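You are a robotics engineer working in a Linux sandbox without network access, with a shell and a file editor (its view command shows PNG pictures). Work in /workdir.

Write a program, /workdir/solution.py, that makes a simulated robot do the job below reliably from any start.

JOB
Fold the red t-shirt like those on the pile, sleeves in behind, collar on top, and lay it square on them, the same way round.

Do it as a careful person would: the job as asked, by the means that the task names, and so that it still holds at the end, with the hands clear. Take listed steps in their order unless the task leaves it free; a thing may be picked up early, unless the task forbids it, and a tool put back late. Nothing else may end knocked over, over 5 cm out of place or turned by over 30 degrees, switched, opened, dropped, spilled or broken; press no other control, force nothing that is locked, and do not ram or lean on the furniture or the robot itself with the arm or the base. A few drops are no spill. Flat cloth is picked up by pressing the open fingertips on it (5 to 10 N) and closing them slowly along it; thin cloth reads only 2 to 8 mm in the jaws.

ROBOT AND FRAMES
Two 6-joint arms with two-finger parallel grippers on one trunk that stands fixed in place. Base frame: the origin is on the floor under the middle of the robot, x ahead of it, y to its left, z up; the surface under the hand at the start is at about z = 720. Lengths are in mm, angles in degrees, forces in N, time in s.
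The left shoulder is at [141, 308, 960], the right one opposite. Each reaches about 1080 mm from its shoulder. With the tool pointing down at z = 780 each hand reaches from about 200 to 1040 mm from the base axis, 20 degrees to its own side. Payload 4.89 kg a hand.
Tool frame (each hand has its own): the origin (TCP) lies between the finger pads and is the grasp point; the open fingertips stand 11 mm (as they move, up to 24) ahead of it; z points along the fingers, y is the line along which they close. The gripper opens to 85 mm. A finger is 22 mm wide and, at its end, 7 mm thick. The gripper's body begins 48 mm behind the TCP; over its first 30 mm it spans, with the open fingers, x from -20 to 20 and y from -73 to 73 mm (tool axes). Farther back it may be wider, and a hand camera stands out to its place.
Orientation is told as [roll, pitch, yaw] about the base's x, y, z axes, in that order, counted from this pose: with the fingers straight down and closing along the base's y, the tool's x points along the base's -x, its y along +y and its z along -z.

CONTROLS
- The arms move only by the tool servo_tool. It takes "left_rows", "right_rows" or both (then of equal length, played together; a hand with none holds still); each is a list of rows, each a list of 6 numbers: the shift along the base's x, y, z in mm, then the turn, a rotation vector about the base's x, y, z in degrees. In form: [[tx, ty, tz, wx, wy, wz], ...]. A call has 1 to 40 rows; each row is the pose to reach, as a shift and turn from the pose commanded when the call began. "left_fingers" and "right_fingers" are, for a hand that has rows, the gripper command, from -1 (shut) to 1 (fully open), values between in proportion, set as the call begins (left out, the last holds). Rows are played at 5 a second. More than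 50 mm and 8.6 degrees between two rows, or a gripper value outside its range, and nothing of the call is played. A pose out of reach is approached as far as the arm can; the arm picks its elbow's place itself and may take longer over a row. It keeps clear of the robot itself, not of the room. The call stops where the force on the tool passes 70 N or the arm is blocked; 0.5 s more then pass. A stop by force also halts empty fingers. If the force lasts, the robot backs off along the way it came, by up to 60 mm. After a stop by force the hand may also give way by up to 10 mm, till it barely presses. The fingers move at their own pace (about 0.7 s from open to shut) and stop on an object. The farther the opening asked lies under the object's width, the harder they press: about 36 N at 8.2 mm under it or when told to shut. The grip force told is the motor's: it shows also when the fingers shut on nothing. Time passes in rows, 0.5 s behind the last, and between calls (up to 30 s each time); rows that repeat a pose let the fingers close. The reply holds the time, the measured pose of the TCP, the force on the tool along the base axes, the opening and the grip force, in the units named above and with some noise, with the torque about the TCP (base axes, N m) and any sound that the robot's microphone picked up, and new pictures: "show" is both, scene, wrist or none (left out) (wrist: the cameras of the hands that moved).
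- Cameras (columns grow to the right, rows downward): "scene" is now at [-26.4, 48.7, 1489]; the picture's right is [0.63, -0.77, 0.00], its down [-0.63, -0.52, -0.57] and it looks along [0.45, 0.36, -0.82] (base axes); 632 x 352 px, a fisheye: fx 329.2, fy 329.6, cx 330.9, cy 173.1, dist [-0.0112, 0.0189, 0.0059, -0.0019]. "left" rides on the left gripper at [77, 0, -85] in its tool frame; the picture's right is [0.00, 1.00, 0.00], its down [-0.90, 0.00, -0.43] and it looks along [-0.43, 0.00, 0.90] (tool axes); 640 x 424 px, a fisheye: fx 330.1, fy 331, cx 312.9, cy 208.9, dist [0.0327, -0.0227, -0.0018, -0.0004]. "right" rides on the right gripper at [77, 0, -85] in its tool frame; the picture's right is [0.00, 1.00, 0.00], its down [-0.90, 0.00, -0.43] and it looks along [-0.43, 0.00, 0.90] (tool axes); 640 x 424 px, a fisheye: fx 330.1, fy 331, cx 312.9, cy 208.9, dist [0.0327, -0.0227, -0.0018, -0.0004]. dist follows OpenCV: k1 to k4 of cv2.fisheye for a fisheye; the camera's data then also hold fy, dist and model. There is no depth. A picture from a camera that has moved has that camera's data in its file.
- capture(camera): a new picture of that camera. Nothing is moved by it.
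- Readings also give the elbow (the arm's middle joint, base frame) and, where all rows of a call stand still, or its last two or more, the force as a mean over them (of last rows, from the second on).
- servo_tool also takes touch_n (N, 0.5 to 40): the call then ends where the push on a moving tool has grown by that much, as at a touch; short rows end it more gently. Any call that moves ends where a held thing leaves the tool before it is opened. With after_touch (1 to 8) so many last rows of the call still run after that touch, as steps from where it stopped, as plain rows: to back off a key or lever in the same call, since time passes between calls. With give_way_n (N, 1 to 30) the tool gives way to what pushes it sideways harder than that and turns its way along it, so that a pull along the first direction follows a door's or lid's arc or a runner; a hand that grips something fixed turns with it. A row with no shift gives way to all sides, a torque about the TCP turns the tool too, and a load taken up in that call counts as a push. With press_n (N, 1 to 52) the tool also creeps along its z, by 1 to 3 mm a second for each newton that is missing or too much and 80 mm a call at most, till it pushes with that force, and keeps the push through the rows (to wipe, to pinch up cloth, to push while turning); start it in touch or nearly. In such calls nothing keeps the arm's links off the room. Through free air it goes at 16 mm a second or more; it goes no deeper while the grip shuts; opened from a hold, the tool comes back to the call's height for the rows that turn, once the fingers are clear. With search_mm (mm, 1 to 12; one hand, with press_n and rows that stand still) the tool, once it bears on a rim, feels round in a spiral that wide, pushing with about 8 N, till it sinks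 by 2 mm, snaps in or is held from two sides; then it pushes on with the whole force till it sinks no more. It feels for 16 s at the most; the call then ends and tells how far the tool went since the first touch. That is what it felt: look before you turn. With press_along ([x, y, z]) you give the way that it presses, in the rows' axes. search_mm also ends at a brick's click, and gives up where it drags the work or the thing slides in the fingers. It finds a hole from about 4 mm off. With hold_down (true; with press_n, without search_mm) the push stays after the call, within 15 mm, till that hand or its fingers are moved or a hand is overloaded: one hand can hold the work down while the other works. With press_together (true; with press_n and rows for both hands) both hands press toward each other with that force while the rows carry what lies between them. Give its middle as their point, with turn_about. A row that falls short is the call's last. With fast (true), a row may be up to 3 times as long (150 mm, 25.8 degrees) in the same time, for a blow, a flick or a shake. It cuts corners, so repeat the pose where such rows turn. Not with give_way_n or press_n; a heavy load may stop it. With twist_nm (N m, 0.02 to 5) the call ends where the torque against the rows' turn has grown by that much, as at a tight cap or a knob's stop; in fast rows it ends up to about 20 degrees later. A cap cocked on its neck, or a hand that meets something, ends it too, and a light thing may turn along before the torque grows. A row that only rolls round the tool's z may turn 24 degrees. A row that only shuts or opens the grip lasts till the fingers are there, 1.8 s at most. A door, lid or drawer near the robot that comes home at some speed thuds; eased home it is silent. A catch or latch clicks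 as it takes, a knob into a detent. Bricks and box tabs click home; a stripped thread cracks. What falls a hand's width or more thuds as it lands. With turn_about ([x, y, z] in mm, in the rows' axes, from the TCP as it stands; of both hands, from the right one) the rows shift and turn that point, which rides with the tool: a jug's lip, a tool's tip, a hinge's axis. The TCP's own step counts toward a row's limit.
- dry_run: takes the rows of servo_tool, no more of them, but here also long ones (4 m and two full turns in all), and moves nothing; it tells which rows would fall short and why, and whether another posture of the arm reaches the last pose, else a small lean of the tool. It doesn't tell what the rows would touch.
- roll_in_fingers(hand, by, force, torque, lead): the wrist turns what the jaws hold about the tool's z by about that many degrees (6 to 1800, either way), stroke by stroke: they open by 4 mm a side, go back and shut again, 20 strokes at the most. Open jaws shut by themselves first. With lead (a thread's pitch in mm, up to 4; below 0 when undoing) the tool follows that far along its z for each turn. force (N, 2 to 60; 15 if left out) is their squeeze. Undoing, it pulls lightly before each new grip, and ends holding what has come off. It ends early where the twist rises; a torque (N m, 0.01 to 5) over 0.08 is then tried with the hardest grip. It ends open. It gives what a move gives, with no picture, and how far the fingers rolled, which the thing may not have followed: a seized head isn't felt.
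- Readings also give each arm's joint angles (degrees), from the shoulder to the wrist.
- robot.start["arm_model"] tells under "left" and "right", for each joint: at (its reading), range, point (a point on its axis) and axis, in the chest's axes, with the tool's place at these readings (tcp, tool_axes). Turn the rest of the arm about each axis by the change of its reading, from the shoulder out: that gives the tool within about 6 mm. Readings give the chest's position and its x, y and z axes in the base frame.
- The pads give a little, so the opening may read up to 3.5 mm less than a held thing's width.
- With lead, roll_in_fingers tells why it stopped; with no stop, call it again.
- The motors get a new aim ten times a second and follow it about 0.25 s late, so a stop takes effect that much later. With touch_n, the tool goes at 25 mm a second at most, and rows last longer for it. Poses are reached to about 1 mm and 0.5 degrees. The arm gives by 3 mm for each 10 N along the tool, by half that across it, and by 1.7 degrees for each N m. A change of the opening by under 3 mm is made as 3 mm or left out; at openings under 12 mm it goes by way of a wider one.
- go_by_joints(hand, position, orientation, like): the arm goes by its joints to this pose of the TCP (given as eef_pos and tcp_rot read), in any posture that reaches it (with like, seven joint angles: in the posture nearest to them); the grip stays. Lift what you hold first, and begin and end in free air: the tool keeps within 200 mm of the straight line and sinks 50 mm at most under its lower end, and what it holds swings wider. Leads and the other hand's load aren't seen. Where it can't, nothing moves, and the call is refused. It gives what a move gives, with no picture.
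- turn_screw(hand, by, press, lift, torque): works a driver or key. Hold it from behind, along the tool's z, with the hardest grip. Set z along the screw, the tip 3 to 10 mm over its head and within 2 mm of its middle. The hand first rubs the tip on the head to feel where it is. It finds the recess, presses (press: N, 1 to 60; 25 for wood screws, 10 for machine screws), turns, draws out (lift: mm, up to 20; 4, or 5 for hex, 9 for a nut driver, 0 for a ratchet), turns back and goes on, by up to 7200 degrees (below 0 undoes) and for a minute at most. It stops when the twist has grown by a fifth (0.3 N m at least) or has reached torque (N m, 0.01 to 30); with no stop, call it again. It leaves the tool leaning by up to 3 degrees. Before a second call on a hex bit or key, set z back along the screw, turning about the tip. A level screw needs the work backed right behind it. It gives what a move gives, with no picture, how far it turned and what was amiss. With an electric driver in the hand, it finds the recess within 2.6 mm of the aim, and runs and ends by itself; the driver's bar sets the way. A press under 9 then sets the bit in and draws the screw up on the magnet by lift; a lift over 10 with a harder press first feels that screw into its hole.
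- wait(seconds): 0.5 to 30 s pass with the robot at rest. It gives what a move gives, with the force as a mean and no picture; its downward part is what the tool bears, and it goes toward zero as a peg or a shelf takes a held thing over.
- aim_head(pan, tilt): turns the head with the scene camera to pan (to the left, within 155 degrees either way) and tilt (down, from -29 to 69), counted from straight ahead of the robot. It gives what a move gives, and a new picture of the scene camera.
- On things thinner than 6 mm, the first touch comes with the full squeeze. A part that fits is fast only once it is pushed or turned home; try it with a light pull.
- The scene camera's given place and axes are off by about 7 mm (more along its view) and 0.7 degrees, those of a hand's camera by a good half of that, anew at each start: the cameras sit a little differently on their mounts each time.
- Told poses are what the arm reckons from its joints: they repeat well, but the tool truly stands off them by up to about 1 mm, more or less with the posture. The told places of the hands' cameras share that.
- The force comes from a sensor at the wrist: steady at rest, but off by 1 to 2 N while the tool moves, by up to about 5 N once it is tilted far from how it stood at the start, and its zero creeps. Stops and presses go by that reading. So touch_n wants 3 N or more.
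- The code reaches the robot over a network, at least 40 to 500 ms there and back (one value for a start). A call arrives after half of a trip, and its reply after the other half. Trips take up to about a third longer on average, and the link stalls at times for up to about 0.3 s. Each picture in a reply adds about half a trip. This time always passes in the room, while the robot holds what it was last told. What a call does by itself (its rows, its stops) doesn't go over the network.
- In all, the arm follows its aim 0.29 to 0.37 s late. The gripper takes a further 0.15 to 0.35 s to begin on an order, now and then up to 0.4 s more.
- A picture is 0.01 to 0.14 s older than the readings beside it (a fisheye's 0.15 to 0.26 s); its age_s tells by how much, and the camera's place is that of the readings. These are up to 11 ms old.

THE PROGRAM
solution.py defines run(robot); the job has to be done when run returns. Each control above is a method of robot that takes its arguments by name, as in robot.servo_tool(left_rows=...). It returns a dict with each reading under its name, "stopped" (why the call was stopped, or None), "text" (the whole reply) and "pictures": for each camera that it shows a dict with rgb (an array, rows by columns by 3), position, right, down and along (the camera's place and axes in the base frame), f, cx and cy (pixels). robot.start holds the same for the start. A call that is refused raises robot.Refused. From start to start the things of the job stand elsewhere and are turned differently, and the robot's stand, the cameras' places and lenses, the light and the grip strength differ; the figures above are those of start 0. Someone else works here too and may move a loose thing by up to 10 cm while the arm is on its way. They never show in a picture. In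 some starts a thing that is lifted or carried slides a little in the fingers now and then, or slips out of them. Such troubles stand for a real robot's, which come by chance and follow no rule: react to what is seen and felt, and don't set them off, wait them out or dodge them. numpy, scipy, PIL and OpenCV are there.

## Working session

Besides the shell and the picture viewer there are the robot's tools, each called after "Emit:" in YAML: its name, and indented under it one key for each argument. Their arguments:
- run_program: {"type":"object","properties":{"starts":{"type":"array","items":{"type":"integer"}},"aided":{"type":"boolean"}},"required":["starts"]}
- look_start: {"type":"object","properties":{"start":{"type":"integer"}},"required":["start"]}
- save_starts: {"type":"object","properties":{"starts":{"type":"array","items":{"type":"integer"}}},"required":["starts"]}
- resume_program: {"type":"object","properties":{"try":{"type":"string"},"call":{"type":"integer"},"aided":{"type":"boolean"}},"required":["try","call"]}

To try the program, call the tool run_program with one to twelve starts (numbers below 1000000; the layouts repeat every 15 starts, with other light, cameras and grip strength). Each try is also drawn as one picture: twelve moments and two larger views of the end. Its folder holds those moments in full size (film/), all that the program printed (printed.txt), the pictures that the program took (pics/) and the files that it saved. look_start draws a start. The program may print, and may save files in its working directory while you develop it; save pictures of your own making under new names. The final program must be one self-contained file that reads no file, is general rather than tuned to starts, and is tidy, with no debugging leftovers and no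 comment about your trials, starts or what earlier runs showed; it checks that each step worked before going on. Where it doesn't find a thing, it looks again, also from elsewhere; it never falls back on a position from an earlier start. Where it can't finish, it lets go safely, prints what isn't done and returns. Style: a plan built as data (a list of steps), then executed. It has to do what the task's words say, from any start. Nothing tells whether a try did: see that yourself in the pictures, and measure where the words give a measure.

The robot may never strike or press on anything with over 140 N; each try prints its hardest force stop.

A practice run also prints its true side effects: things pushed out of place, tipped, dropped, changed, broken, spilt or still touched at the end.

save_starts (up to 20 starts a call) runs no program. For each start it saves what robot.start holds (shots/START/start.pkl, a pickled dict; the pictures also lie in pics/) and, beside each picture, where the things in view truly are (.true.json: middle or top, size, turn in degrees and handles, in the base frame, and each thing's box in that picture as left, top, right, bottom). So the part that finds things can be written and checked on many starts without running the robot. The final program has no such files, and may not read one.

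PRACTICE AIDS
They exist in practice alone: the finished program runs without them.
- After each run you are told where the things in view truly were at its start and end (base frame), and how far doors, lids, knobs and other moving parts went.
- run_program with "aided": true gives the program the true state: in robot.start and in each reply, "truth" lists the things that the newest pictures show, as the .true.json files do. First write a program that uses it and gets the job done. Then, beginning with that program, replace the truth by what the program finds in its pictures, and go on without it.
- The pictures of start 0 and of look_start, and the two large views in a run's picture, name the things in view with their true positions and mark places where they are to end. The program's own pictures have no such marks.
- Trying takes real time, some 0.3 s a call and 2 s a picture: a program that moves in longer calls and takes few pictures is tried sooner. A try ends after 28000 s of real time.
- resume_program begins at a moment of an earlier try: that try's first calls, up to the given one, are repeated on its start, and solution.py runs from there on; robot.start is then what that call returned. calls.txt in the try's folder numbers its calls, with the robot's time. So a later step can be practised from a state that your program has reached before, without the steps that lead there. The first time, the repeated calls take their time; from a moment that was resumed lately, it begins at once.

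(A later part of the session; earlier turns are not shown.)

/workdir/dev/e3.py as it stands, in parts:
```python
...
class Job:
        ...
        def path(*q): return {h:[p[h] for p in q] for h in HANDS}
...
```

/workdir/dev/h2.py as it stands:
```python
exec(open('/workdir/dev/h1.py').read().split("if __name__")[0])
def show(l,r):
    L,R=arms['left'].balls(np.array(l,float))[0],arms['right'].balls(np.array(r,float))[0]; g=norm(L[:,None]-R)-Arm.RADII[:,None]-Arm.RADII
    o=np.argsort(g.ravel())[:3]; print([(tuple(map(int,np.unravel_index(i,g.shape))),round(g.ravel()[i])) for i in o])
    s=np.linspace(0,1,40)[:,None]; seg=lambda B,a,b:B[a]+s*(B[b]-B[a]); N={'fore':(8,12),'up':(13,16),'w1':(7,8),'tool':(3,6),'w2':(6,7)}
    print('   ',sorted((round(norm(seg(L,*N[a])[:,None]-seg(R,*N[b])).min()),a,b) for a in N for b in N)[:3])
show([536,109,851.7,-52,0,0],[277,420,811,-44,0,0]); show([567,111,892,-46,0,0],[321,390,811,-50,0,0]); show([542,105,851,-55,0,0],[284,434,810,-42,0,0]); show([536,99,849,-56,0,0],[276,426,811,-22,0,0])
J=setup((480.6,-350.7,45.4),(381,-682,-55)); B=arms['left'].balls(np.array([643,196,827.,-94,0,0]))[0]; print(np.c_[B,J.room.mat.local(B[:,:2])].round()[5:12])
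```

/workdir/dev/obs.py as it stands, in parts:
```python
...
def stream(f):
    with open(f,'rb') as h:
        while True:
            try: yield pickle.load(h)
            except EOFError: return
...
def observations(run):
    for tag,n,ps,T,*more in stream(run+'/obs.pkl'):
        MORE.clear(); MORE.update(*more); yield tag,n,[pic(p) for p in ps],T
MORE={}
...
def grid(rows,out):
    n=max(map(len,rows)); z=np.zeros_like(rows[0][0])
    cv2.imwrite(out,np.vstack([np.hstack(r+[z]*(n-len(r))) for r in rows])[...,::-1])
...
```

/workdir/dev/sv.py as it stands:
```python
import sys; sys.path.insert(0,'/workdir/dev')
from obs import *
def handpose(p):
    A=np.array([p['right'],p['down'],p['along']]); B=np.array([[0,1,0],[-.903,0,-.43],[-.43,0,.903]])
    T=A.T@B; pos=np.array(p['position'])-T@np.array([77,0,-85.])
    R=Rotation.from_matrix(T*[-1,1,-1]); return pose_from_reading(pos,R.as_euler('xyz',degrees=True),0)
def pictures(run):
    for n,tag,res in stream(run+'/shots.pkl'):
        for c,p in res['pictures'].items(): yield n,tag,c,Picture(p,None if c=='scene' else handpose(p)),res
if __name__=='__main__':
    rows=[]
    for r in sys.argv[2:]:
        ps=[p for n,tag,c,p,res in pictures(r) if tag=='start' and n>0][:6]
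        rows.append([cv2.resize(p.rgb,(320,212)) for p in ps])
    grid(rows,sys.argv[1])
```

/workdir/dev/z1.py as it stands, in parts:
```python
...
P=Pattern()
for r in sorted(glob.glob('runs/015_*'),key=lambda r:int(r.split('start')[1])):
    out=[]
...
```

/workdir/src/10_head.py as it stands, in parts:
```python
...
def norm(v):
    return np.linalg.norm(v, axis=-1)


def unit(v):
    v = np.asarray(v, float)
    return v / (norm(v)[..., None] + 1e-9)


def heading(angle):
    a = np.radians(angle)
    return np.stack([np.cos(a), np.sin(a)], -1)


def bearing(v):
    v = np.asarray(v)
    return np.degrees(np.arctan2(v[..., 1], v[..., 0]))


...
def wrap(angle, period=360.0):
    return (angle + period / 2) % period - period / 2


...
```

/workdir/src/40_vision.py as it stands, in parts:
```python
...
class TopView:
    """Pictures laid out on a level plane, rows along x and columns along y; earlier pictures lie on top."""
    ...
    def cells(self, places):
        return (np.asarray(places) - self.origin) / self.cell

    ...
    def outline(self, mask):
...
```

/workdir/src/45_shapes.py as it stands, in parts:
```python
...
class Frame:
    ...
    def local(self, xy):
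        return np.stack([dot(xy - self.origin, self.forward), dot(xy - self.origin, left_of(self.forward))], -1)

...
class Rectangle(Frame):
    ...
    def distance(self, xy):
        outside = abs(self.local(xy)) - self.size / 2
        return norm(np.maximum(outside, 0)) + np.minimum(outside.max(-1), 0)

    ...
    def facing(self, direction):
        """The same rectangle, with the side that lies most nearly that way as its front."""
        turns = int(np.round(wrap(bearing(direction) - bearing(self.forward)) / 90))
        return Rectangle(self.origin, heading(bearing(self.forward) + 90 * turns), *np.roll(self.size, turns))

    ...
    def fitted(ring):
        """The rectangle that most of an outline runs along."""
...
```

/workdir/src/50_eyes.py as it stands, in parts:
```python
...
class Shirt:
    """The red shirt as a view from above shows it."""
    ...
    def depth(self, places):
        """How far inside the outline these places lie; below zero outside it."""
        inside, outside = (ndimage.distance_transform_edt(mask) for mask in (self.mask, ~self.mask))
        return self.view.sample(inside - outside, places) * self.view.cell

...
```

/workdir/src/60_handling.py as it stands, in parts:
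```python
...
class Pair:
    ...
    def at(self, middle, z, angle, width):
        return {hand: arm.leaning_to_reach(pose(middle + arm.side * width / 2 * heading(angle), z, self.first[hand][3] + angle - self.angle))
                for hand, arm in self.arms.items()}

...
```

```bash
cd /workdir && r=$(ls runs | tail -2) && python3 dev/tv.py view/a.png $r; for x in $r; do grep '^#\|^OBS\|^end' runs/$x/log.txt | cut -c1-260 | tail -8; done
```

```text
#9 [41] t=275.0 n=1 show=wrist right=-1.0  |r 654 40 749.0 r 15 -0 14 F 0 1 4 w7.2
#10 [73] t=278.6 n=14 show=both  |r 492 -176 809.0 r 22 14 -47 F 0 0 -1 w6.5
#11 [92] t=280.7 n=6 show=both  |r 487 -286 833.4 r 21 14 -40 F 0 0 -1 w6.5
#12 [108] t=282.4 n=4 show=both  |r 536 -352 833.1 r 21 14 -22 F -1 0 -1 w6.5
#13 [133] t=284.9 n=8 show=both  |r 696 -353 805.8 r 21 14 26 F -0 -0 -1 w6.5
#14 [155] t=288.2 n=9 right=-0.29  |r 712 -390 896.2 r 21 14 26 F 0 0 -0 w30.5
#15 [160] t=291.9 n=10 left=1.0 right=1.0  |l 501 -60 1219.9 r -17 -8 -25 F -2 0 -1 w85.2 |r 515 -367 1219.9 r 12 6 -26 F 1 0 -0 w85.2
OBS start 17 [ 583. -327.] area 39268.0 print 2576.0 {'centre': [575.0, -332.0, 771.0], 'top_z': 803.0, 'own_corners': [[589.0, -245.0, 763.0], [682.0, -342.0, 767.0], [648.0, -287.0, 764.0], [588.0, -333.0, 766.0]], 'lies_open': 0.29, 'neck': [650.0, -284.0, 
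#9 [44] t=275.2 n=1 show=wrist right=-1.0  |r 557 16 749.6 r 15 0 14 F 0 1 6 w6.5
#10 [74] t=278.0 n=10 show=both  |r 615 -151 824.1 r 22 -12 35 F -0 0 -1 w5.5
#11 [96] t=279.7 n=4 show=both  |r 626 -232 832.7 r 22 -12 35 F -0 0 -1 w5.5
#12 [115] t=281.2 n=3 show=both  |r 622 -294 824.3 r 22 -12 31 F 0 0 -0 w5.5
#13 [138] t=283.3 n=6 show=both  |r 595 -399 805.3 r 22 -12 22 F 0 1 -0 w5.5
#14 [165] t=286.4 n=9 right=-0.29  |r 611 -435 895.4 r 22 -12 22 F -1 0 -0 w29.5
#15 [169] t=289.3 n=10 left=1.0 right=1.0  |l 501 -59 1220.0 r -17 -8 -25 F -1 -0 -1 w85.2 |r 515 -368 1219.4 r 12 6 -26 F 0 -0 -0 w85.2
OBS start 17 [ 606. -305.] area 40536.0 print 5816.0 {'centre': [607.0, -310.0, 775.0], 'top_z': 803.0, 'own_corners': [[677.0, -212.0, 766.0], [691.0, -340.0, 771.0], [674.0, -291.0, 770.0], [637.0, -308.0, 767.0]], 'lies_open': 0.3, 'neck': [712.0, -268.0, 7
```

View /workdir/view/a.png

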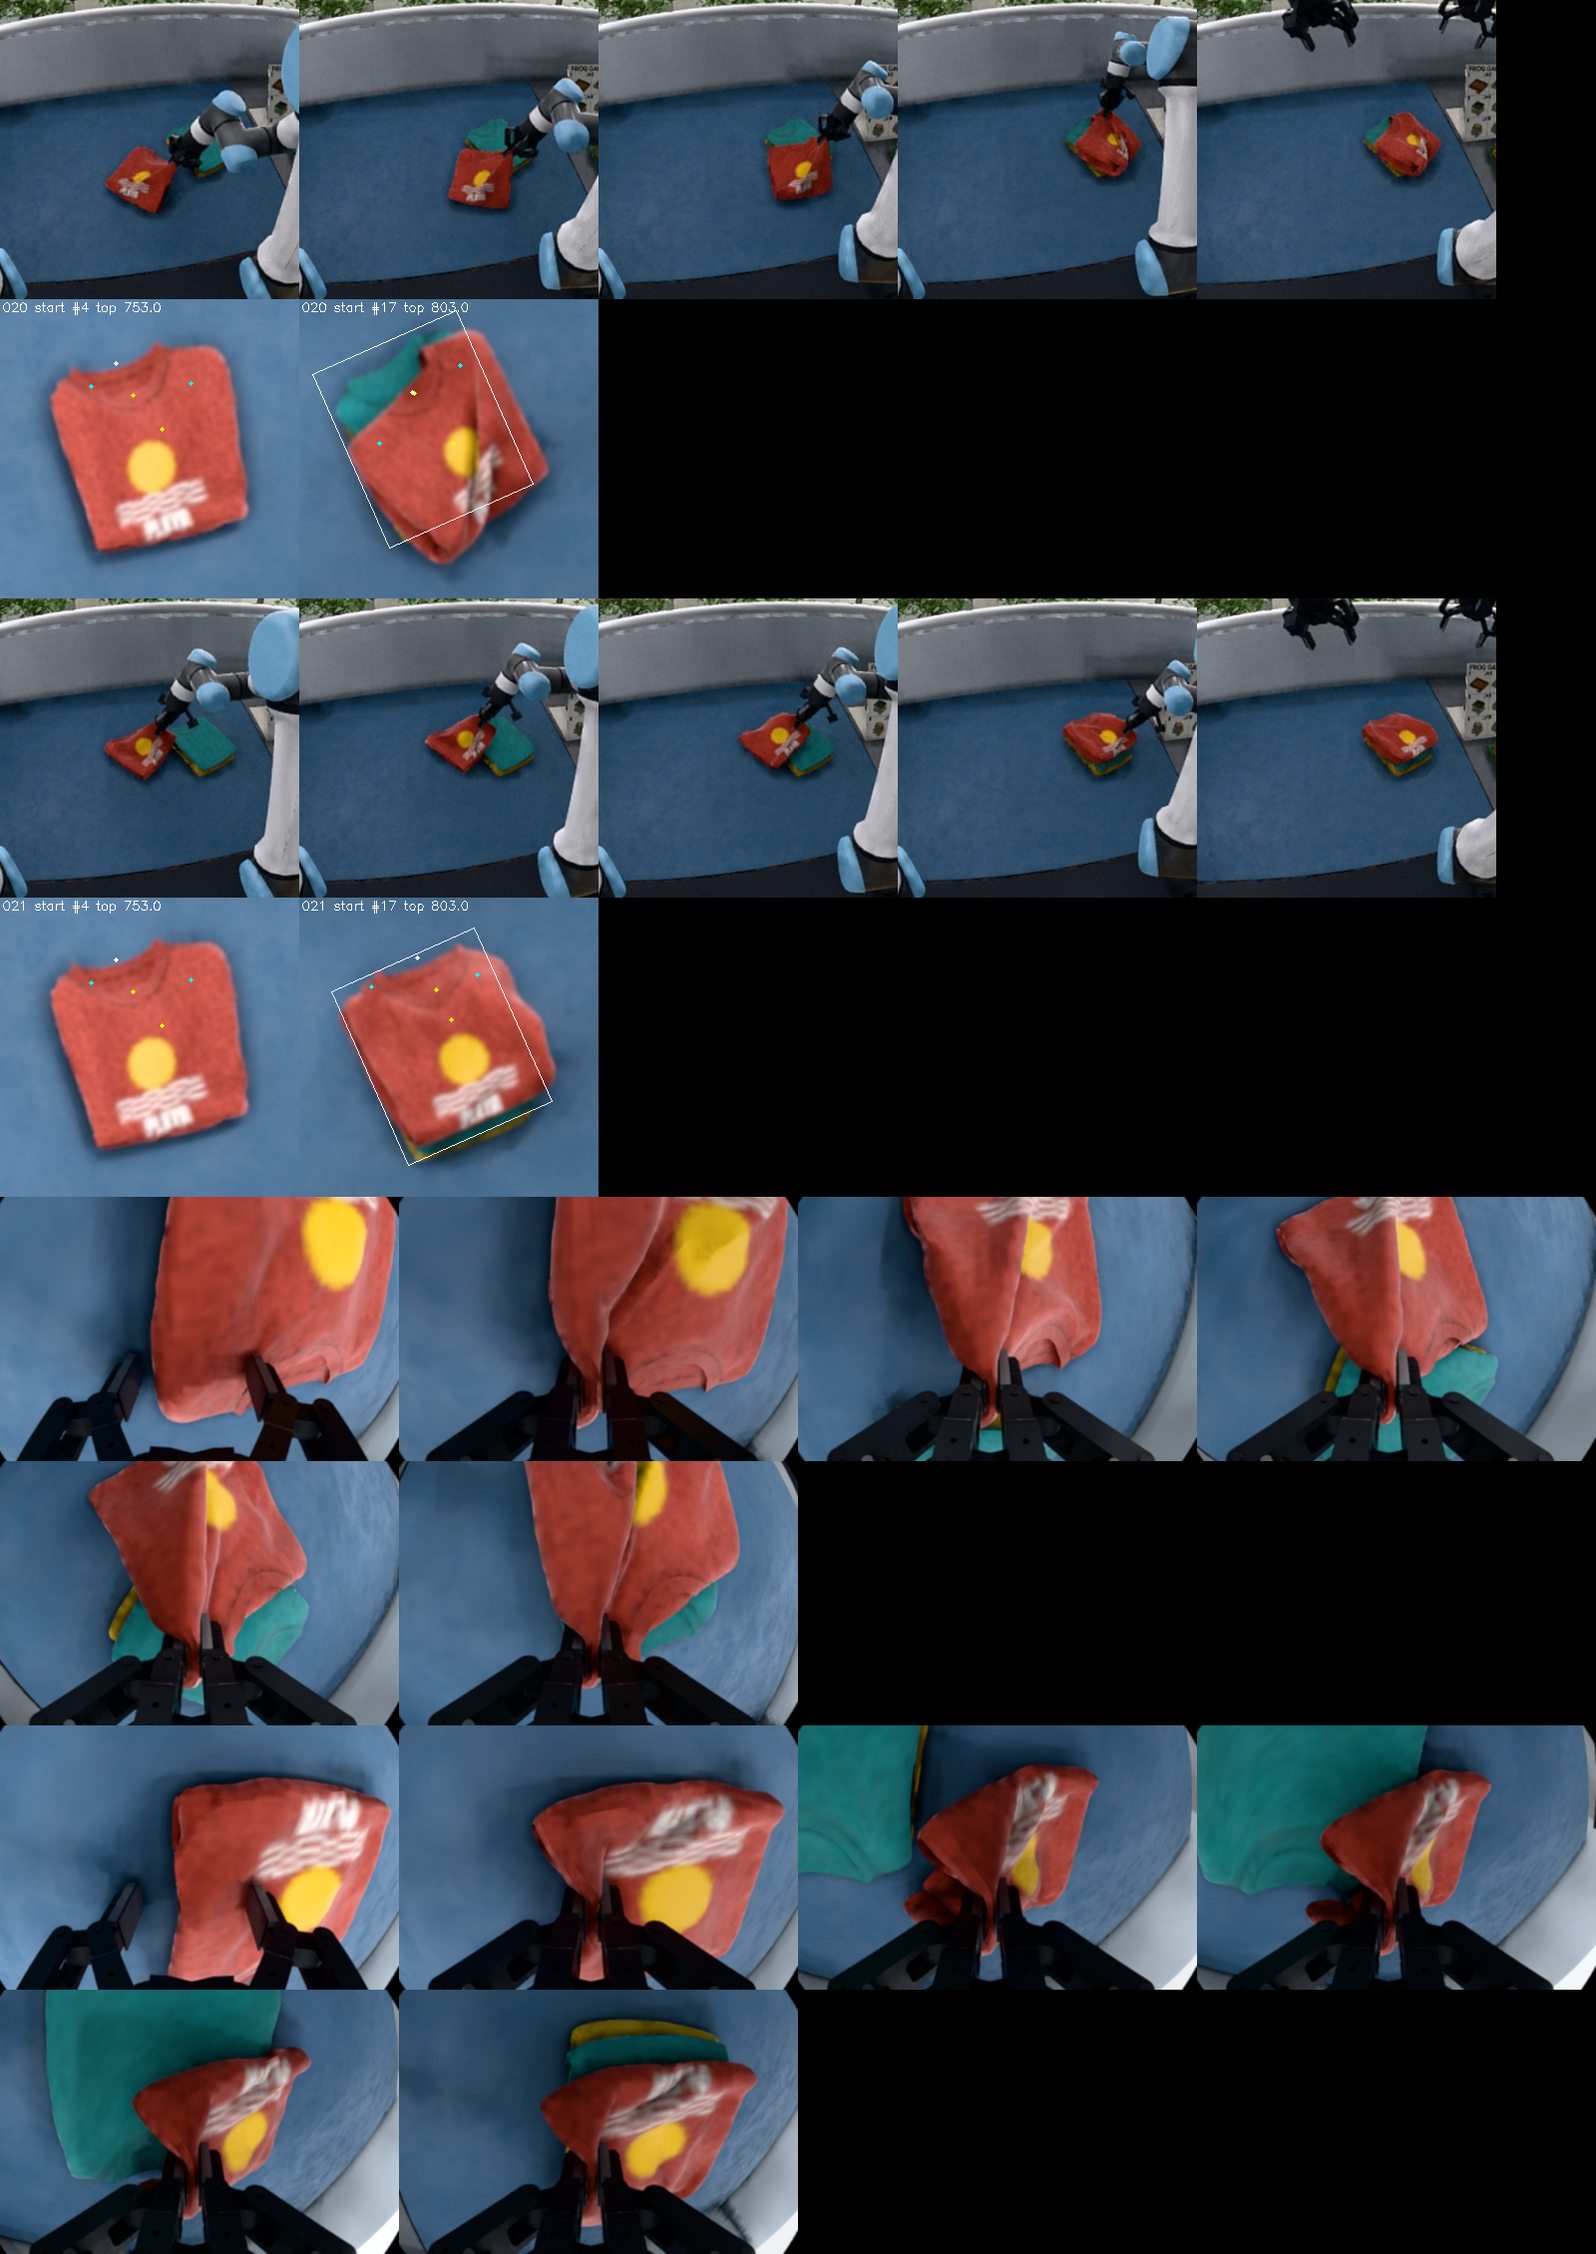

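```bash
cd /workdir && python3 dev/h2.py; cat > dev/z2.py <<'E'
import sys; sys.path.insert(0,'/workdir/dev')
from sv import *
import re
rows=[]
for r in sorted(glob.glob('runs/015_*'),key=lambda r:int(r.split('start')[1])):
    O={n:(ps,dict(MORE)) for tag,n,ps,T in observations(r)}; used={p.origin[2].round(0) for ps,_ in O.values() for p in ps}; out=[]; last=None
    for n,tag,c,p,res in pictures(r):
        if p.origin[2]>1000 or n<27: continue
        k=max(k for k in O if k<n)
        if k!=last: ps,M=O[k]; sh=Shirt(TopView(ps,M['middle'],480,M['z'],2.)); last=k
        v=TopView([p],handpose(res['pictures'][c])[:2],130,M['z'],3.); d=sh.depth(v.grid); a,b=v.colours.mat&(d>20),v.colours.red&(d<-50)
        out.append((a.sum()*9,b.sum()*9))
        if a.sum()+b.sum()>90:
            im=v.rgb.copy(); im2=im.copy(); im2[a]=(255,255,0); im2[b]=(0,255,0); im2[abs(d)<2]=255
            rows.append(cv2.resize(np.hstack([im,im2]),(400,200))); cv2.putText(rows[-1],f'{r[-7:]} #{n}',(2,12),0,.45,(255,255,255))
    print(r[-7:],np.max(out,0),len(out))
grid([rows[i:i+4] for i in range(0,len(rows),4)],'view/a.png')
E
python3 dev/z2.py
```

```text
[((9, 8), 29), ((7, 9), 33), ((8, 8), 37)]
    [(117, 'fore', 'fore'), (117, 'fore', 'w1'), (127, 'w1', 'fore')]
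[((7, 9), 35), ((7, 8), 50), ((8, 8), 51)]
    [(128, 'w1', 'fore'), (128, 'w2', 'fore'), (132, 'w1', 'w1')]
[((9, 8), 27), ((8, 8), 39), ((7, 9), 41)]
    [(116, 'fore', 'fore'), (116, 'fore', 'w1'), (133, 'w1', 'fore')]
[((9, 8), 27), ((7, 9), 40), ((8, 8), 41)]
    [(117, 'fore', 'fore'), (117, 'fore', 'w1'), (134, 'w1', 'fore')]
[[ 643.  196. 1002.  503.  268.]
 [ 643.  196. 1079.  503.  268.]
 [ 544.  211. 1069.  445.  349.]
 [ 564.  343. 1069.  553.  428.]
 [ 491.  355. 1134.  510.  488.]
 [ 418.  366. 1198.  466.  547.]
 [ 345.  377. 1262.  423.  607.]]
_start0 [ 279 1089] 21
_start1 [   0 1080] 16
_start2 [531   0] 17
_start3 [   0 1728] 20
_start4 [ 360 1872] 17
_start6 [153 270] 13
_start7 [891 504] 13
_start8 [1134    0] 18
_start9 [630 558] 13
start11 [756 360] 18
start12 [ 837 1017] 20
start14 [756 774] 19
```

View /workdir/view/a.png

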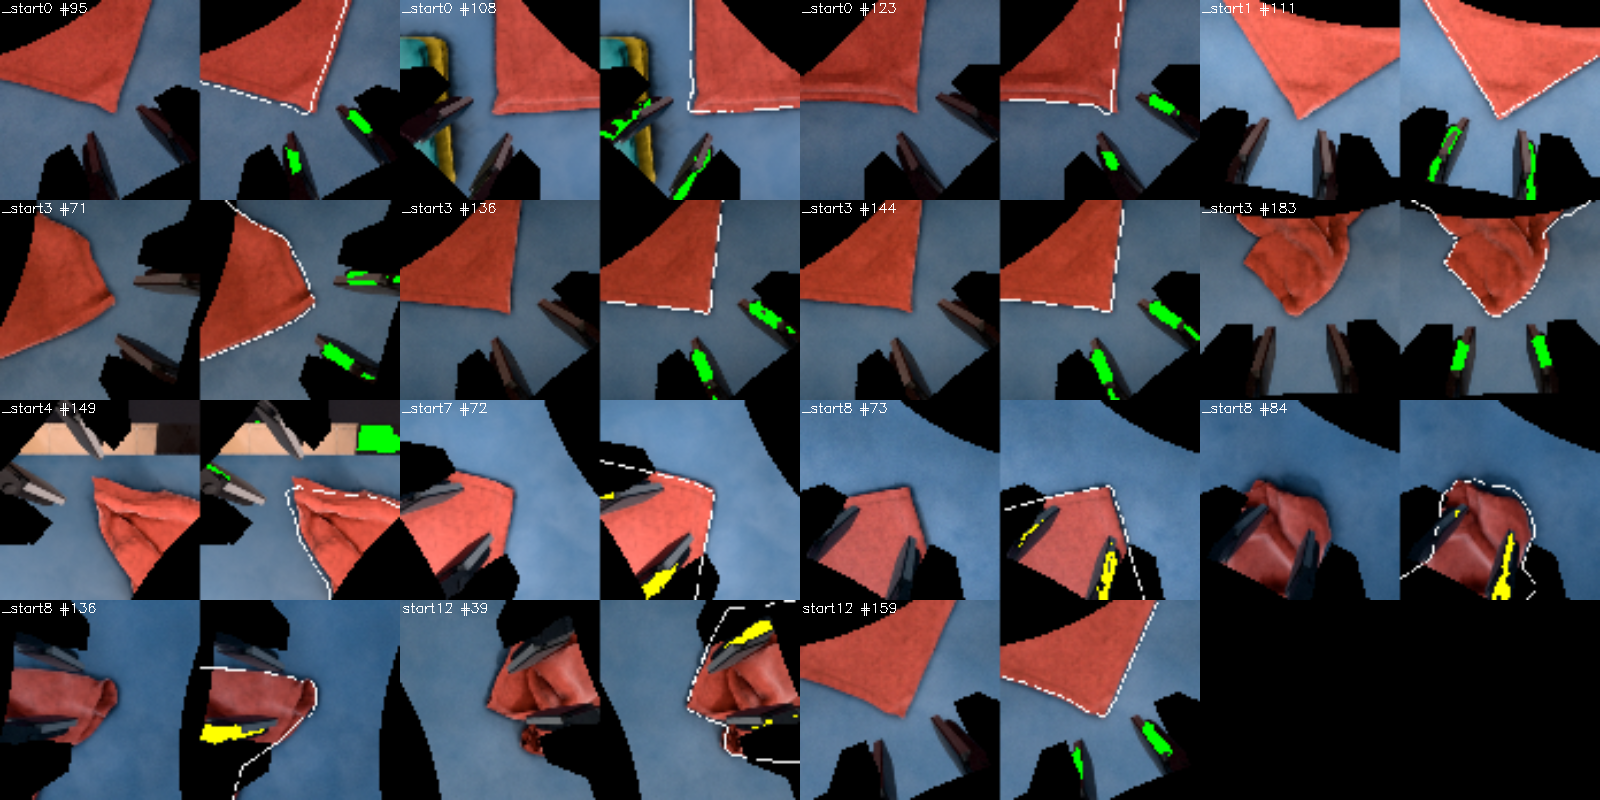

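```bash
cd /workdir && cat > dev/fin.py <<'E'
"""fin.py out RUN... : last view of each run against the true pile"""
import sys,re,ast; sys.path.insert(0,'/workdir/dev')
from sv import *
ims=[]
for r in sys.argv[2:]:
    O=[(o,dict(MORE)) for o in observations('runs/'+r)]; (tag,n,ps,T),M=O[-1]
    t=[t for q in stream(f'runs/{r}/shots.pkl') for t in q[2].get('truth') or [] if 'teal' in t['name']]
    P=Rectangle(t[-1]['centre'][:2],heading(t[-1]['yaw']+90),229,189) if t else Rectangle(M['pile'].mean(0),unit(M['pile'][0]-M['pile'][1]),229,189)
    S=Rectangle(M['pile'].mean(0),unit(M['pile'][0]-M['pile'][1]),norm(M['pile'][0]-M['pile'][1]),norm(M['pile'][1]-M['pile'][2])); row=[]
    if M['z']<760: print(r,'not on the pile'); continue
    for p in ps[:2]:
        sh=Shirt(TopView([p],P.origin,220,772,1.)); L=P.local(sh.outline.ring); K=Rectangle.fitted(sh.outline.ring).facing(P.forward)
        print(r,tag[:8],f"back {L[:,0].min()+114.5:4.0f} front {L[:,0].max()-114.5:4.0f} right {L[:,1].min()+94.5:4.0f} left {L[:,1].max()-94.5:4.0f} fit {K.size.round()} turn {wrap(bearing(K.forward)-bearing(P.forward)):.1f} out {K.distance(sh.outline.ring).max():.0f}",
          *([f"| true mid {P.local(np.array(T['centre'][:2])).round()} top {T['top_z']} hem {P.local(np.array(T['own_corners'])[:2,:2]).round().tolist()} neck {P.local(np.array(T['neck'][:2])).round()} seen pile {P.local(S.origin).round()} {wrap(bearing(S.forward)-bearing(P.forward)):.1f} {S.size.round()}"] if T and p is ps[0] else []))
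    g=np.arange(160,-160,-1.); pts=P.at(g[:,None]+0*g,g[None]+0*g[:,None]); v=TopView(ps,P.origin,240,772,1.); im=cv2.remap(v.rgb,v.cells(pts)[...,::-1].astype('f4'),None,cv2.INTER_LINEAR)
    cv2.rectangle(im,(160-94,160-114),(160+94,160+114),(255,255,255),1); cv2.putText(im,f"{r} #{n}",(2,12),0,.45,(255,255,255))
    if T:
        for c,q in zip(((0,255,255),(0,255,255),(255,255,0),(255,255,0)),T['own_corners']): cv2.circle(im,tuple((160-P.local(np.array(q[:2]))[::-1]).astype(int).tolist()),2,c,-1)
    ims.append(im)
grid([ims[i:i+5] for i in range(0,len(ims),5)],sys.argv[1])
E
python3 dev/fin.py view/a.png 015_start{1,6,7,9,14} 019_start13 021_start13
```

```text
015_start1 fold_ont back   -6 front  -12 right  -23 left    9 fit [206. 207.] turn -2.2 out 15 | true mid [-17.  -4.] top 804.0 hem [[47.0, 51.0], [67.0, -80.0]] neck [97. -3.] seen pile [-3. -0.] 0.5 [227. 189.]
015_start1 fold_ont back   -6 front  -14 right  -25 left    7 fit [203. 213.] turn -2.9 out 15
015_start6 fold_ont back    2 front   -3 right  -27 left   16 fit [209. 211.] turn 1.0 out 17 | true mid [-9.  1.] top 794.0 hem [[97.0, 108.0], [97.0, -84.0]] neck [100.  -0.] seen pile [ 1. -2.] -0.3 [226. 189.]
015_start6 fold_ont back    1 front    2 right  -29 left   23 fit [193. 231.] turn 4.6 out 26
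015_start7 fold_ont back   -5 front   -2 right  -20 left   19 fit [216. 212.] turn -1.1 out 11 | true mid [-13.  -1.] top 794.0 hem [[81.0, 58.0], [80.0, -73.0]] neck [103.  -5.] seen pile [-1.  0.] -0.5 [228. 191.]
015_start7 fold_ont back   -5 front   -2 right  -28 left   14 fit [216. 215.] turn -0.8 out 13
015_start9 fold_ont back   -4 front  -11 right  -12 left   26 fit [170. 214.] turn -2.5 out 44 | true mid [-13.   2.] top 797.0 hem [[90.0, 115.0], [97.0, -76.0]] neck [97.  0.] seen pile [-3.  1.] 0.9 [226. 186.]
015_start9 fold_ont back    0 front   -6 right  -21 left   33 fit [203. 229.] turn -2.8 out 12
015_start14 fold_ont back   -9 front  -12 right  -17 left   15 fit [210. 208.] turn 0.5 out 12 | true mid [-19.   3.] top 803.0 hem [[40.0, 40.0], [77.0, -75.0]] neck [94. -0.] seen pile [-1. -2.] 0.6 [230. 189.]
015_start14 fold_ont back  -13 front   -9 right  -22 left   24 fit [217. 217.] turn 2.6 out 14
019_start13 start back  -11 front   -9 right  -18 left   20 fit [208. 208.] turn 6.9 out 13 | true mid [-17.  -0.] top 799.0 hem [[77.0, 75.0], [65.0, -48.0]] neck [94. 15.] seen pile [0. 0.] 0.0 [229. 189.]
019_start13 start back  -14 front   -7 right  -35 left   27 fit [209. 219.] turn 11.7 out 16
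021_start13 start back   14 front    2 right  -29 left    4 fit [202. 208.] turn 1.6 out 14 | true mid [ -3. -13.] top 803.0 hem [[100.0, 48.0], [61.0, -74.0]] neck [110. -17.] seen pile [0. 0.] 0.0 [229. 189.]
021_start13 start back   13 front    4 right  -49 left    4 fit [204. 228.] turn 1.8 out 15
```

View /workdir/view/a.png

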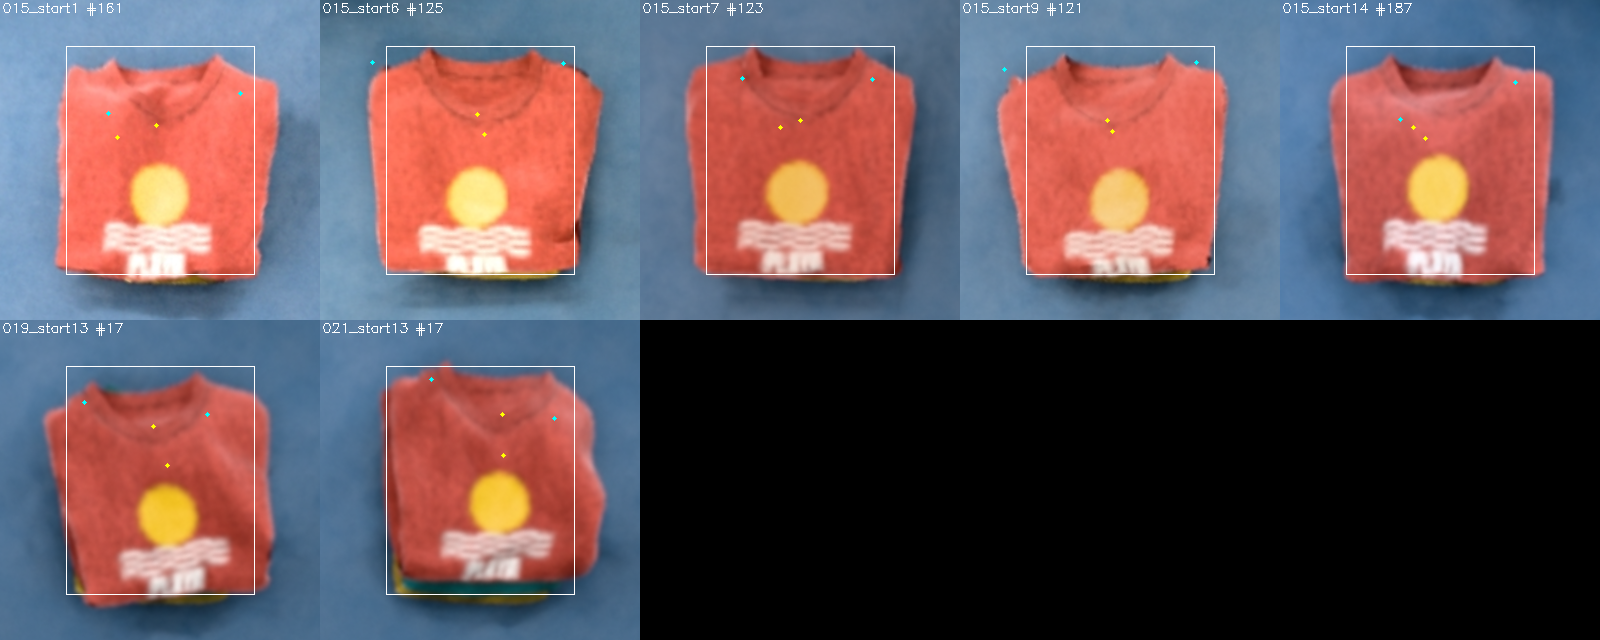

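```bash
cd /workdir && mkdir -p old/src_c && cp src/* old/src_c/ && cat dev/mock.py dev/mockall.sh
```

```text
"""kinematic stand-in for the robot: catches crashes and bad rows; the cloth never moves"""
import pickle,json,sys,os,numpy as np,cv2
from scipy.spatial.transform import Rotation as Rot
sys.path.insert(0,'/workdir/dev'); from cam import Cam
class Refused(Exception): pass
class Mock:
    Refused=Refused
    def __init__(s,i,G):
        i%=15
        s.G=G; s.start=pickle.load(open(f'/workdir/shots/{i}/start.pkl','rb')); th={}
        for c in ('scene','left','right'):
            for t in json.load(open(f'/workdir/shots/{i}/pics/000_{c}.true.json'))['things']: th[t['name']]=t
        if len(th)<2: th['t']={'name':'folded teal t-shirt','centre':{8:[218,-753,751],11:[173,-756,751]}[i%15],'yaw':{8:-145,11:-111}[i%15]}
        s.start['truth']=s.truth=list(th.values()); s.t=0; s.st=dict(s.start); s.arm={h:G['Arm'](s.start['arm_model'][h],np.array([0,0,960.])) for h in ('left','right')}
        s.P={h:np.array(s.start[h+'_eef_pos']) for h in s.arm}; s.R={h:Rot.from_euler('xyz',s.start[h+'_tcp_rot'],degrees=True) for h in s.arm}
        s.P0,s.R0=dict(s.P),dict(s.R); s.start0=dict(s.start); s.yaw={h:0. for h in s.arm}; s.w={h:85. for h in s.arm}; s.worst=99
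        s.room=G['Room'](s.arm)
        m=np.array(s.truth[0]['centre'][:2]); rot=i in(2,8,11)
        s.ang=-44.5 if rot else 0; s.mc={0:(632,247),1:(590,-20),2:(481,-351),3:(575,-10),4:(580,0),5:(690,195),6:(590,110),7:(640,0),8:(377,-398),9:(580,50),10:(680,0),11:(407,-496),12:(690,120),13:(590,-20),14:(570,-20)}[i%15]
        s.paint(None)
    def paint(s,poly):
        im=np.full((1400,1400,3),170,np.uint8); px=lambda q:((np.array(q)+[900,1400])/2)[...,::-1].astype(np.int32)
        def rect(c,a,l,w):
            f=s.G['heading'](a); g=s.G['left_of'](f); return np.array([c+f*l/2*x+g*w/2*y for x,y in((1,1),(1,-1),(-1,-1),(-1,1))])
        cv2.fillPoly(im,[px(rect(np.array(s.mc),s.ang,800,1200))],(80,120,165)); t=s.truth[1]
        cv2.fillPoly(im,[px(s.G['Frame'](t['centre'][:2],s.G['heading'](t['yaw']+90)).at(*(1.06*np.array([(-108,88),(92,88),(108,52),(93,0),(108,-52),(92,-88),(-108,-88)])).T))],(70,180,180))
        cv2.fillPoly(im,[px(np.array(s.truth[0]['corners'])[:,:2] if poly is None else poly)],(200,70,60)); s.im=im
        if poly is not None and getattr(s,'face',0): cv2.circle(im,tuple(px(np.mean(poly,0)).tolist()),18,(240,235,230),-1)
    def pic(s,c):
        p=dict(s.start['pictures'][c])
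        if c!='scene':
            D=s.R[c]*s.R0[c].inv(); p['position']=s.P[c]+D.apply(p['position']-s.P0[c])
            for k in('right','down','along'): p[k]=D.apply(p[k])
        C=Cam(p); h,w=C.rgb.shape[:2]; uv=np.stack(np.meshgrid(np.arange(w),np.arange(h)),-1); q=C.on_plane(uv,722)
        p['rgb']=cv2.remap(s.im,((q[...,1]+1400)/2).astype('f'),((q[...,0]+900)/2).astype('f'),1); return p
    def capture(s,camera): return {'pictures':{camera:s.pic(camera)},'truth':s.truth,'stopped':None,'text':''}
    def reply(s,show=None,stop=None):
        r=dict(s.start); r['t']=round(s.t,1); r['pictures']={}; r['stopped']=stop; r['text']=''
        for h in s.arm:
            r[h+'_eef_pos']=s.P[h].round(1).tolist(); r[h+'_tcp_rot']=s.R[h].as_euler('xyz',degrees=True).tolist(); r[h+'_gripper_width']=s.w[h]
            r[h+'_joint angles']=[0]*6+[s.arm[h].side*s.yaw[h]]; r['truth']=s.truth
            if show in('wrist','both'): r['pictures'][h]=s.pic(h)
        if show in('scene','both'): r['pictures']['scene']=s.pic('scene')
        return r
    def aim_head(s,**k): return s.reply('scene')
    def wait(s,seconds): s.t+=seconds; return s.reply()
    def dry_run(s,**k):
        P={h:np.array([s.G['pose_from_reading'](s.P[h]+q[:3],(Rot.from_rotvec(q[3:],degrees=True)*s.R[h]).as_euler('xyz',degrees=True),s.yaw[h]) for q in np.array(k[h+'_rows'])]) for h in s.arm if h+'_rows' in k}
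        assert all(len(p)<=40 for p in P.values()); r=s.room.for_hands(P).min(); return {'text':f'{r:.0f} '+('would fall short' if r<-15 else 'ok')+str({h:np.linalg.norm(p[:,4:],axis=1).max().round() for h,p in P.items()})}
    def servo_tool(s,show=None,fast=False,**k):
        json.dumps(k); poses={}; n=0; stop=None
        for h in s.arm:
            if h+'_fingers' in k:
                assert h+'_rows' in k and abs(k[h+'_fingers'])<=1; s.w[h]=max(4.,(k[h+'_fingers']+1)*42.5)
            rows=np.array(k.get(h+'_rows',[[0]*6]),float); assert 1<=len(rows)<=40; n=max(n,len(rows))
            a=np.vstack([np.zeros(6),rows]); R=Rot.from_rotvec(a[:,3:],degrees=True)
            if np.linalg.norm(np.diff(a[:,:3],axis=0),axis=1).max()>50*(1+2*fast) or np.degrees((R[1:]*R[:-1].inv()).magnitude().max())>8.6*(1+2*fast): raise Refused('step')
            ps=[]
            for q,r in zip(rows,R[1:]):
                p=s.G['pose_from_reading'](s.P[h]+q[:3],(r*s.R[h]).as_euler('xyz',degrees=True),s.yaw[h]); s.yaw[h]=p[3]; ps.append(p)
            s.P[h]=s.P[h]+rows[-1,:3]; s.R[h]=R[-1]*s.R[h]; poses[h]=np.array(ps)
        for h in poses:
            if 'touch_n' in k and np.linalg.norm(s.P[h][:2]-s.truth[1]['centre'][:2])<110: s.P[h][2]=max(s.P[h][2],787)
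        if 'touch_n' in k: stop='stopped in row 1 (x hand): the force on the tool changed by as much as was asked'
        r=s.room.for_hands(poses).min()
        if r<-12:
            i=np.argmin(s.room.for_hands(poses)); B=[s.arm[h].balls(poses[h][min(i,len(poses[h])-1)]) for h in s.arm]; g=np.linalg.norm(B[0][0][:,None]-B[1][0][None],axis=-1)-s.G['Arm'].RADII[:,None]-s.G['Arm'].RADII
            print('   tight',round(r),round(s.t),s.G['REC'].tag,'row',i,n,'gap',round(g.min()),np.array(np.unravel_index(g.argmin(),g.shape)),[(round(b[1]),round(s.room._round_arm(b[0]))) for b in B],[p[min(i,len(p)-1)].round().astype(int).tolist() for p in poses.values()])
        s.t+=n/5+.8; return s.reply(show,stop)

def hook(G,M):
    """ideal cloth: repaint the shirt after each handling step"""
    H,Pn,Frame=G['Handling'],G['Pattern'],G['Frame']; half=np.array([Pn.HEM,Pn.ARMPIT,Pn.CUFF,Pn.TIP,Pn.HORN,Pn.NAPE]); flat=np.vstack([half,half[-2::-1]*(1,-1)])
    def show(poly): M.poly=np.array(poly); M.paint(M.poly)
    def refl(P,a,n): d=(P-a)@n; return P-2*np.maximum(d,0)[:,None]*n
    def dense(P): return G['resampled'](np.vstack([P,P[:1]]),5.)
    def union(P,a,n):
        im=np.zeros((3000,3000),'u1'); d=(P-a)@n
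        for Q in (P-np.maximum(d,0)[:,None]*n, P-(d+np.maximum(d,0))[:,None]*n): cv2.fillPoly(im,[(Q+1500).astype('i')],1)
        im=cv2.morphologyEx(im,cv2.MORPH_OPEN,np.ones((5,5),'u1'))
        return max(cv2.findContours(im,cv2.RETR_EXTERNAL,cv2.CHAIN_APPROX_NONE)[0],key=len)[::4,0]-1500.
    M.show=show; M.flat=flat
    f0=H.lay_out
    def lay_out(s,*a,**k):
        fr=f0(s,*a,**k); M.face=0; show(fr.at(*np.array([(-15,0),(300,110),(470,0),(330,-110)]).T)); return fr
    H.lay_out=lay_out; f1=H.spread; f9=H.let_go
    def let_go(s,*a):
        if len(s.taken)==2: s.took=[s.taken[h][:2] for h in ('left','right')]; M.held=[s.hands.at[h][:2] for h in ('left','right')]
        return f9(s,*a)
    H.let_go=let_go
    def spread(s,shirt,grips,span,drop,*a,**k):
        fr=f1(s,shirt,grips,span,drop,*a,**k); print('   spread',span,fr.origin.round(),G['bearing'](fr.forward).round(),end=';')
        if span>=460: M.face=M.up
        elif span>330: M.face^=int((shirt.points.mean(0)-(grips[0][0]+grips[1][0])/2)@G['left_of'](grips[0][0]-grips[1][0])*(fr.forward@G['left_of'](M.held[0]-M.held[1]))*np.sign((s.took[0]-s.took[1])@(grips[0][0]-grips[1][0]))<0)
        if span<330: show(fr.at(*(flat-(19,0)).T))
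        elif span<460: show(fr.at(*np.array([(-15,235),(50,235),(60,160),(320,160),(320,-160),(60,-160),(50,-235),(-15,-235)]).T))
        else:
            sg=M.sg; a,b=Pn.HEM*(1.,sg),Pn.TIP*(1,-sg); u=G['unit'](b-a); n=G['left_of'](u); n*=-np.sign(n@(Pn.NAPE-a)); Q=union(dense(flat),a,n)-(a+b)/2
            show(fr.at(-Q@n,sg*Q@u))
        return fr
    H.spread=spread; f4=H.follow
    def follow(s,shirt,track,offsets,*a,**k):
        f4(s,shirt,track,offsets,*a,**k); n=-G['heading'](track[0,3]-90)
        if track[-1,2]>760: M.face=1; c=s.room.pile.corners(); M.show(c.mean(0)+(c-c.mean(0))*1.08+20*G['unit'](c.mean(0)))
        else: show(union(dense(M.poly),track[0,:2]-4*n,n)+(track[-1,:2]-track[0,:2])+8*n)
    H.follow=follow
if __name__=='__main__':
    os.makedirs(f'/tmp/mock/{os.getpid()}',exist_ok=True); os.chdir(f'/tmp/mock/{os.getpid()}')
    for a in sys.argv[1:]:
        i=int(a.split(':')[0]); G={}; exec(compile(open('/workdir/solution.py').read(),'/workdir/solution.py','exec'),G); print('start',a); M=Mock(i,G); M.sg=1-2*(i//15%2); M.up=i//30%2; hook(G,M)
        if ':' in a:
            c=G['CTX'][int(a.split(':')[1])]; M.P['left']=np.array(c['at'],float); M.P['right']=np.array(c.get('right',[500,-400,1200.]),float); M.face=1
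            f=c.get('frame'); M.show((G['Frame'](f[:2],G['heading'](f[2])) if f else G['Frame'](np.array(c['near'])-(180,0),(1,0))).at(*np.clip(M.flat,[-9,-92],[999,92]).T))
        t0=__import__('time').process_time(); G['run'](M); print('   one-handed' if '>> turn_onto' in open('log.txt').read() else '   two-handed','cpu',round(__import__('time').process_time()-t0)); os.system(f'cp log.txt ../log{i}.txt 2>/dev/null')
#!/bin/bash
# mockall.sh starts... : two at a time
export OMP_NUM_THREADS=1 OPENBLAS_NUM_THREADS=1
printf '%s\n' "$@" | xargs -P2 -I{} sh -c 'python3 /workdir/dev/mock.py {} > /tmp/mock/out{}.txt 2>&1'
for s in "$@"; do cat /tmp/mock/out$s.txt | sed 's/   spread//g' | tr '\n' ' ' | sed 's/   tight/\n   tight/g; s/The folded shirt lies on the pile./OK/' | cut -c1-${W:-230}; echo; done
```

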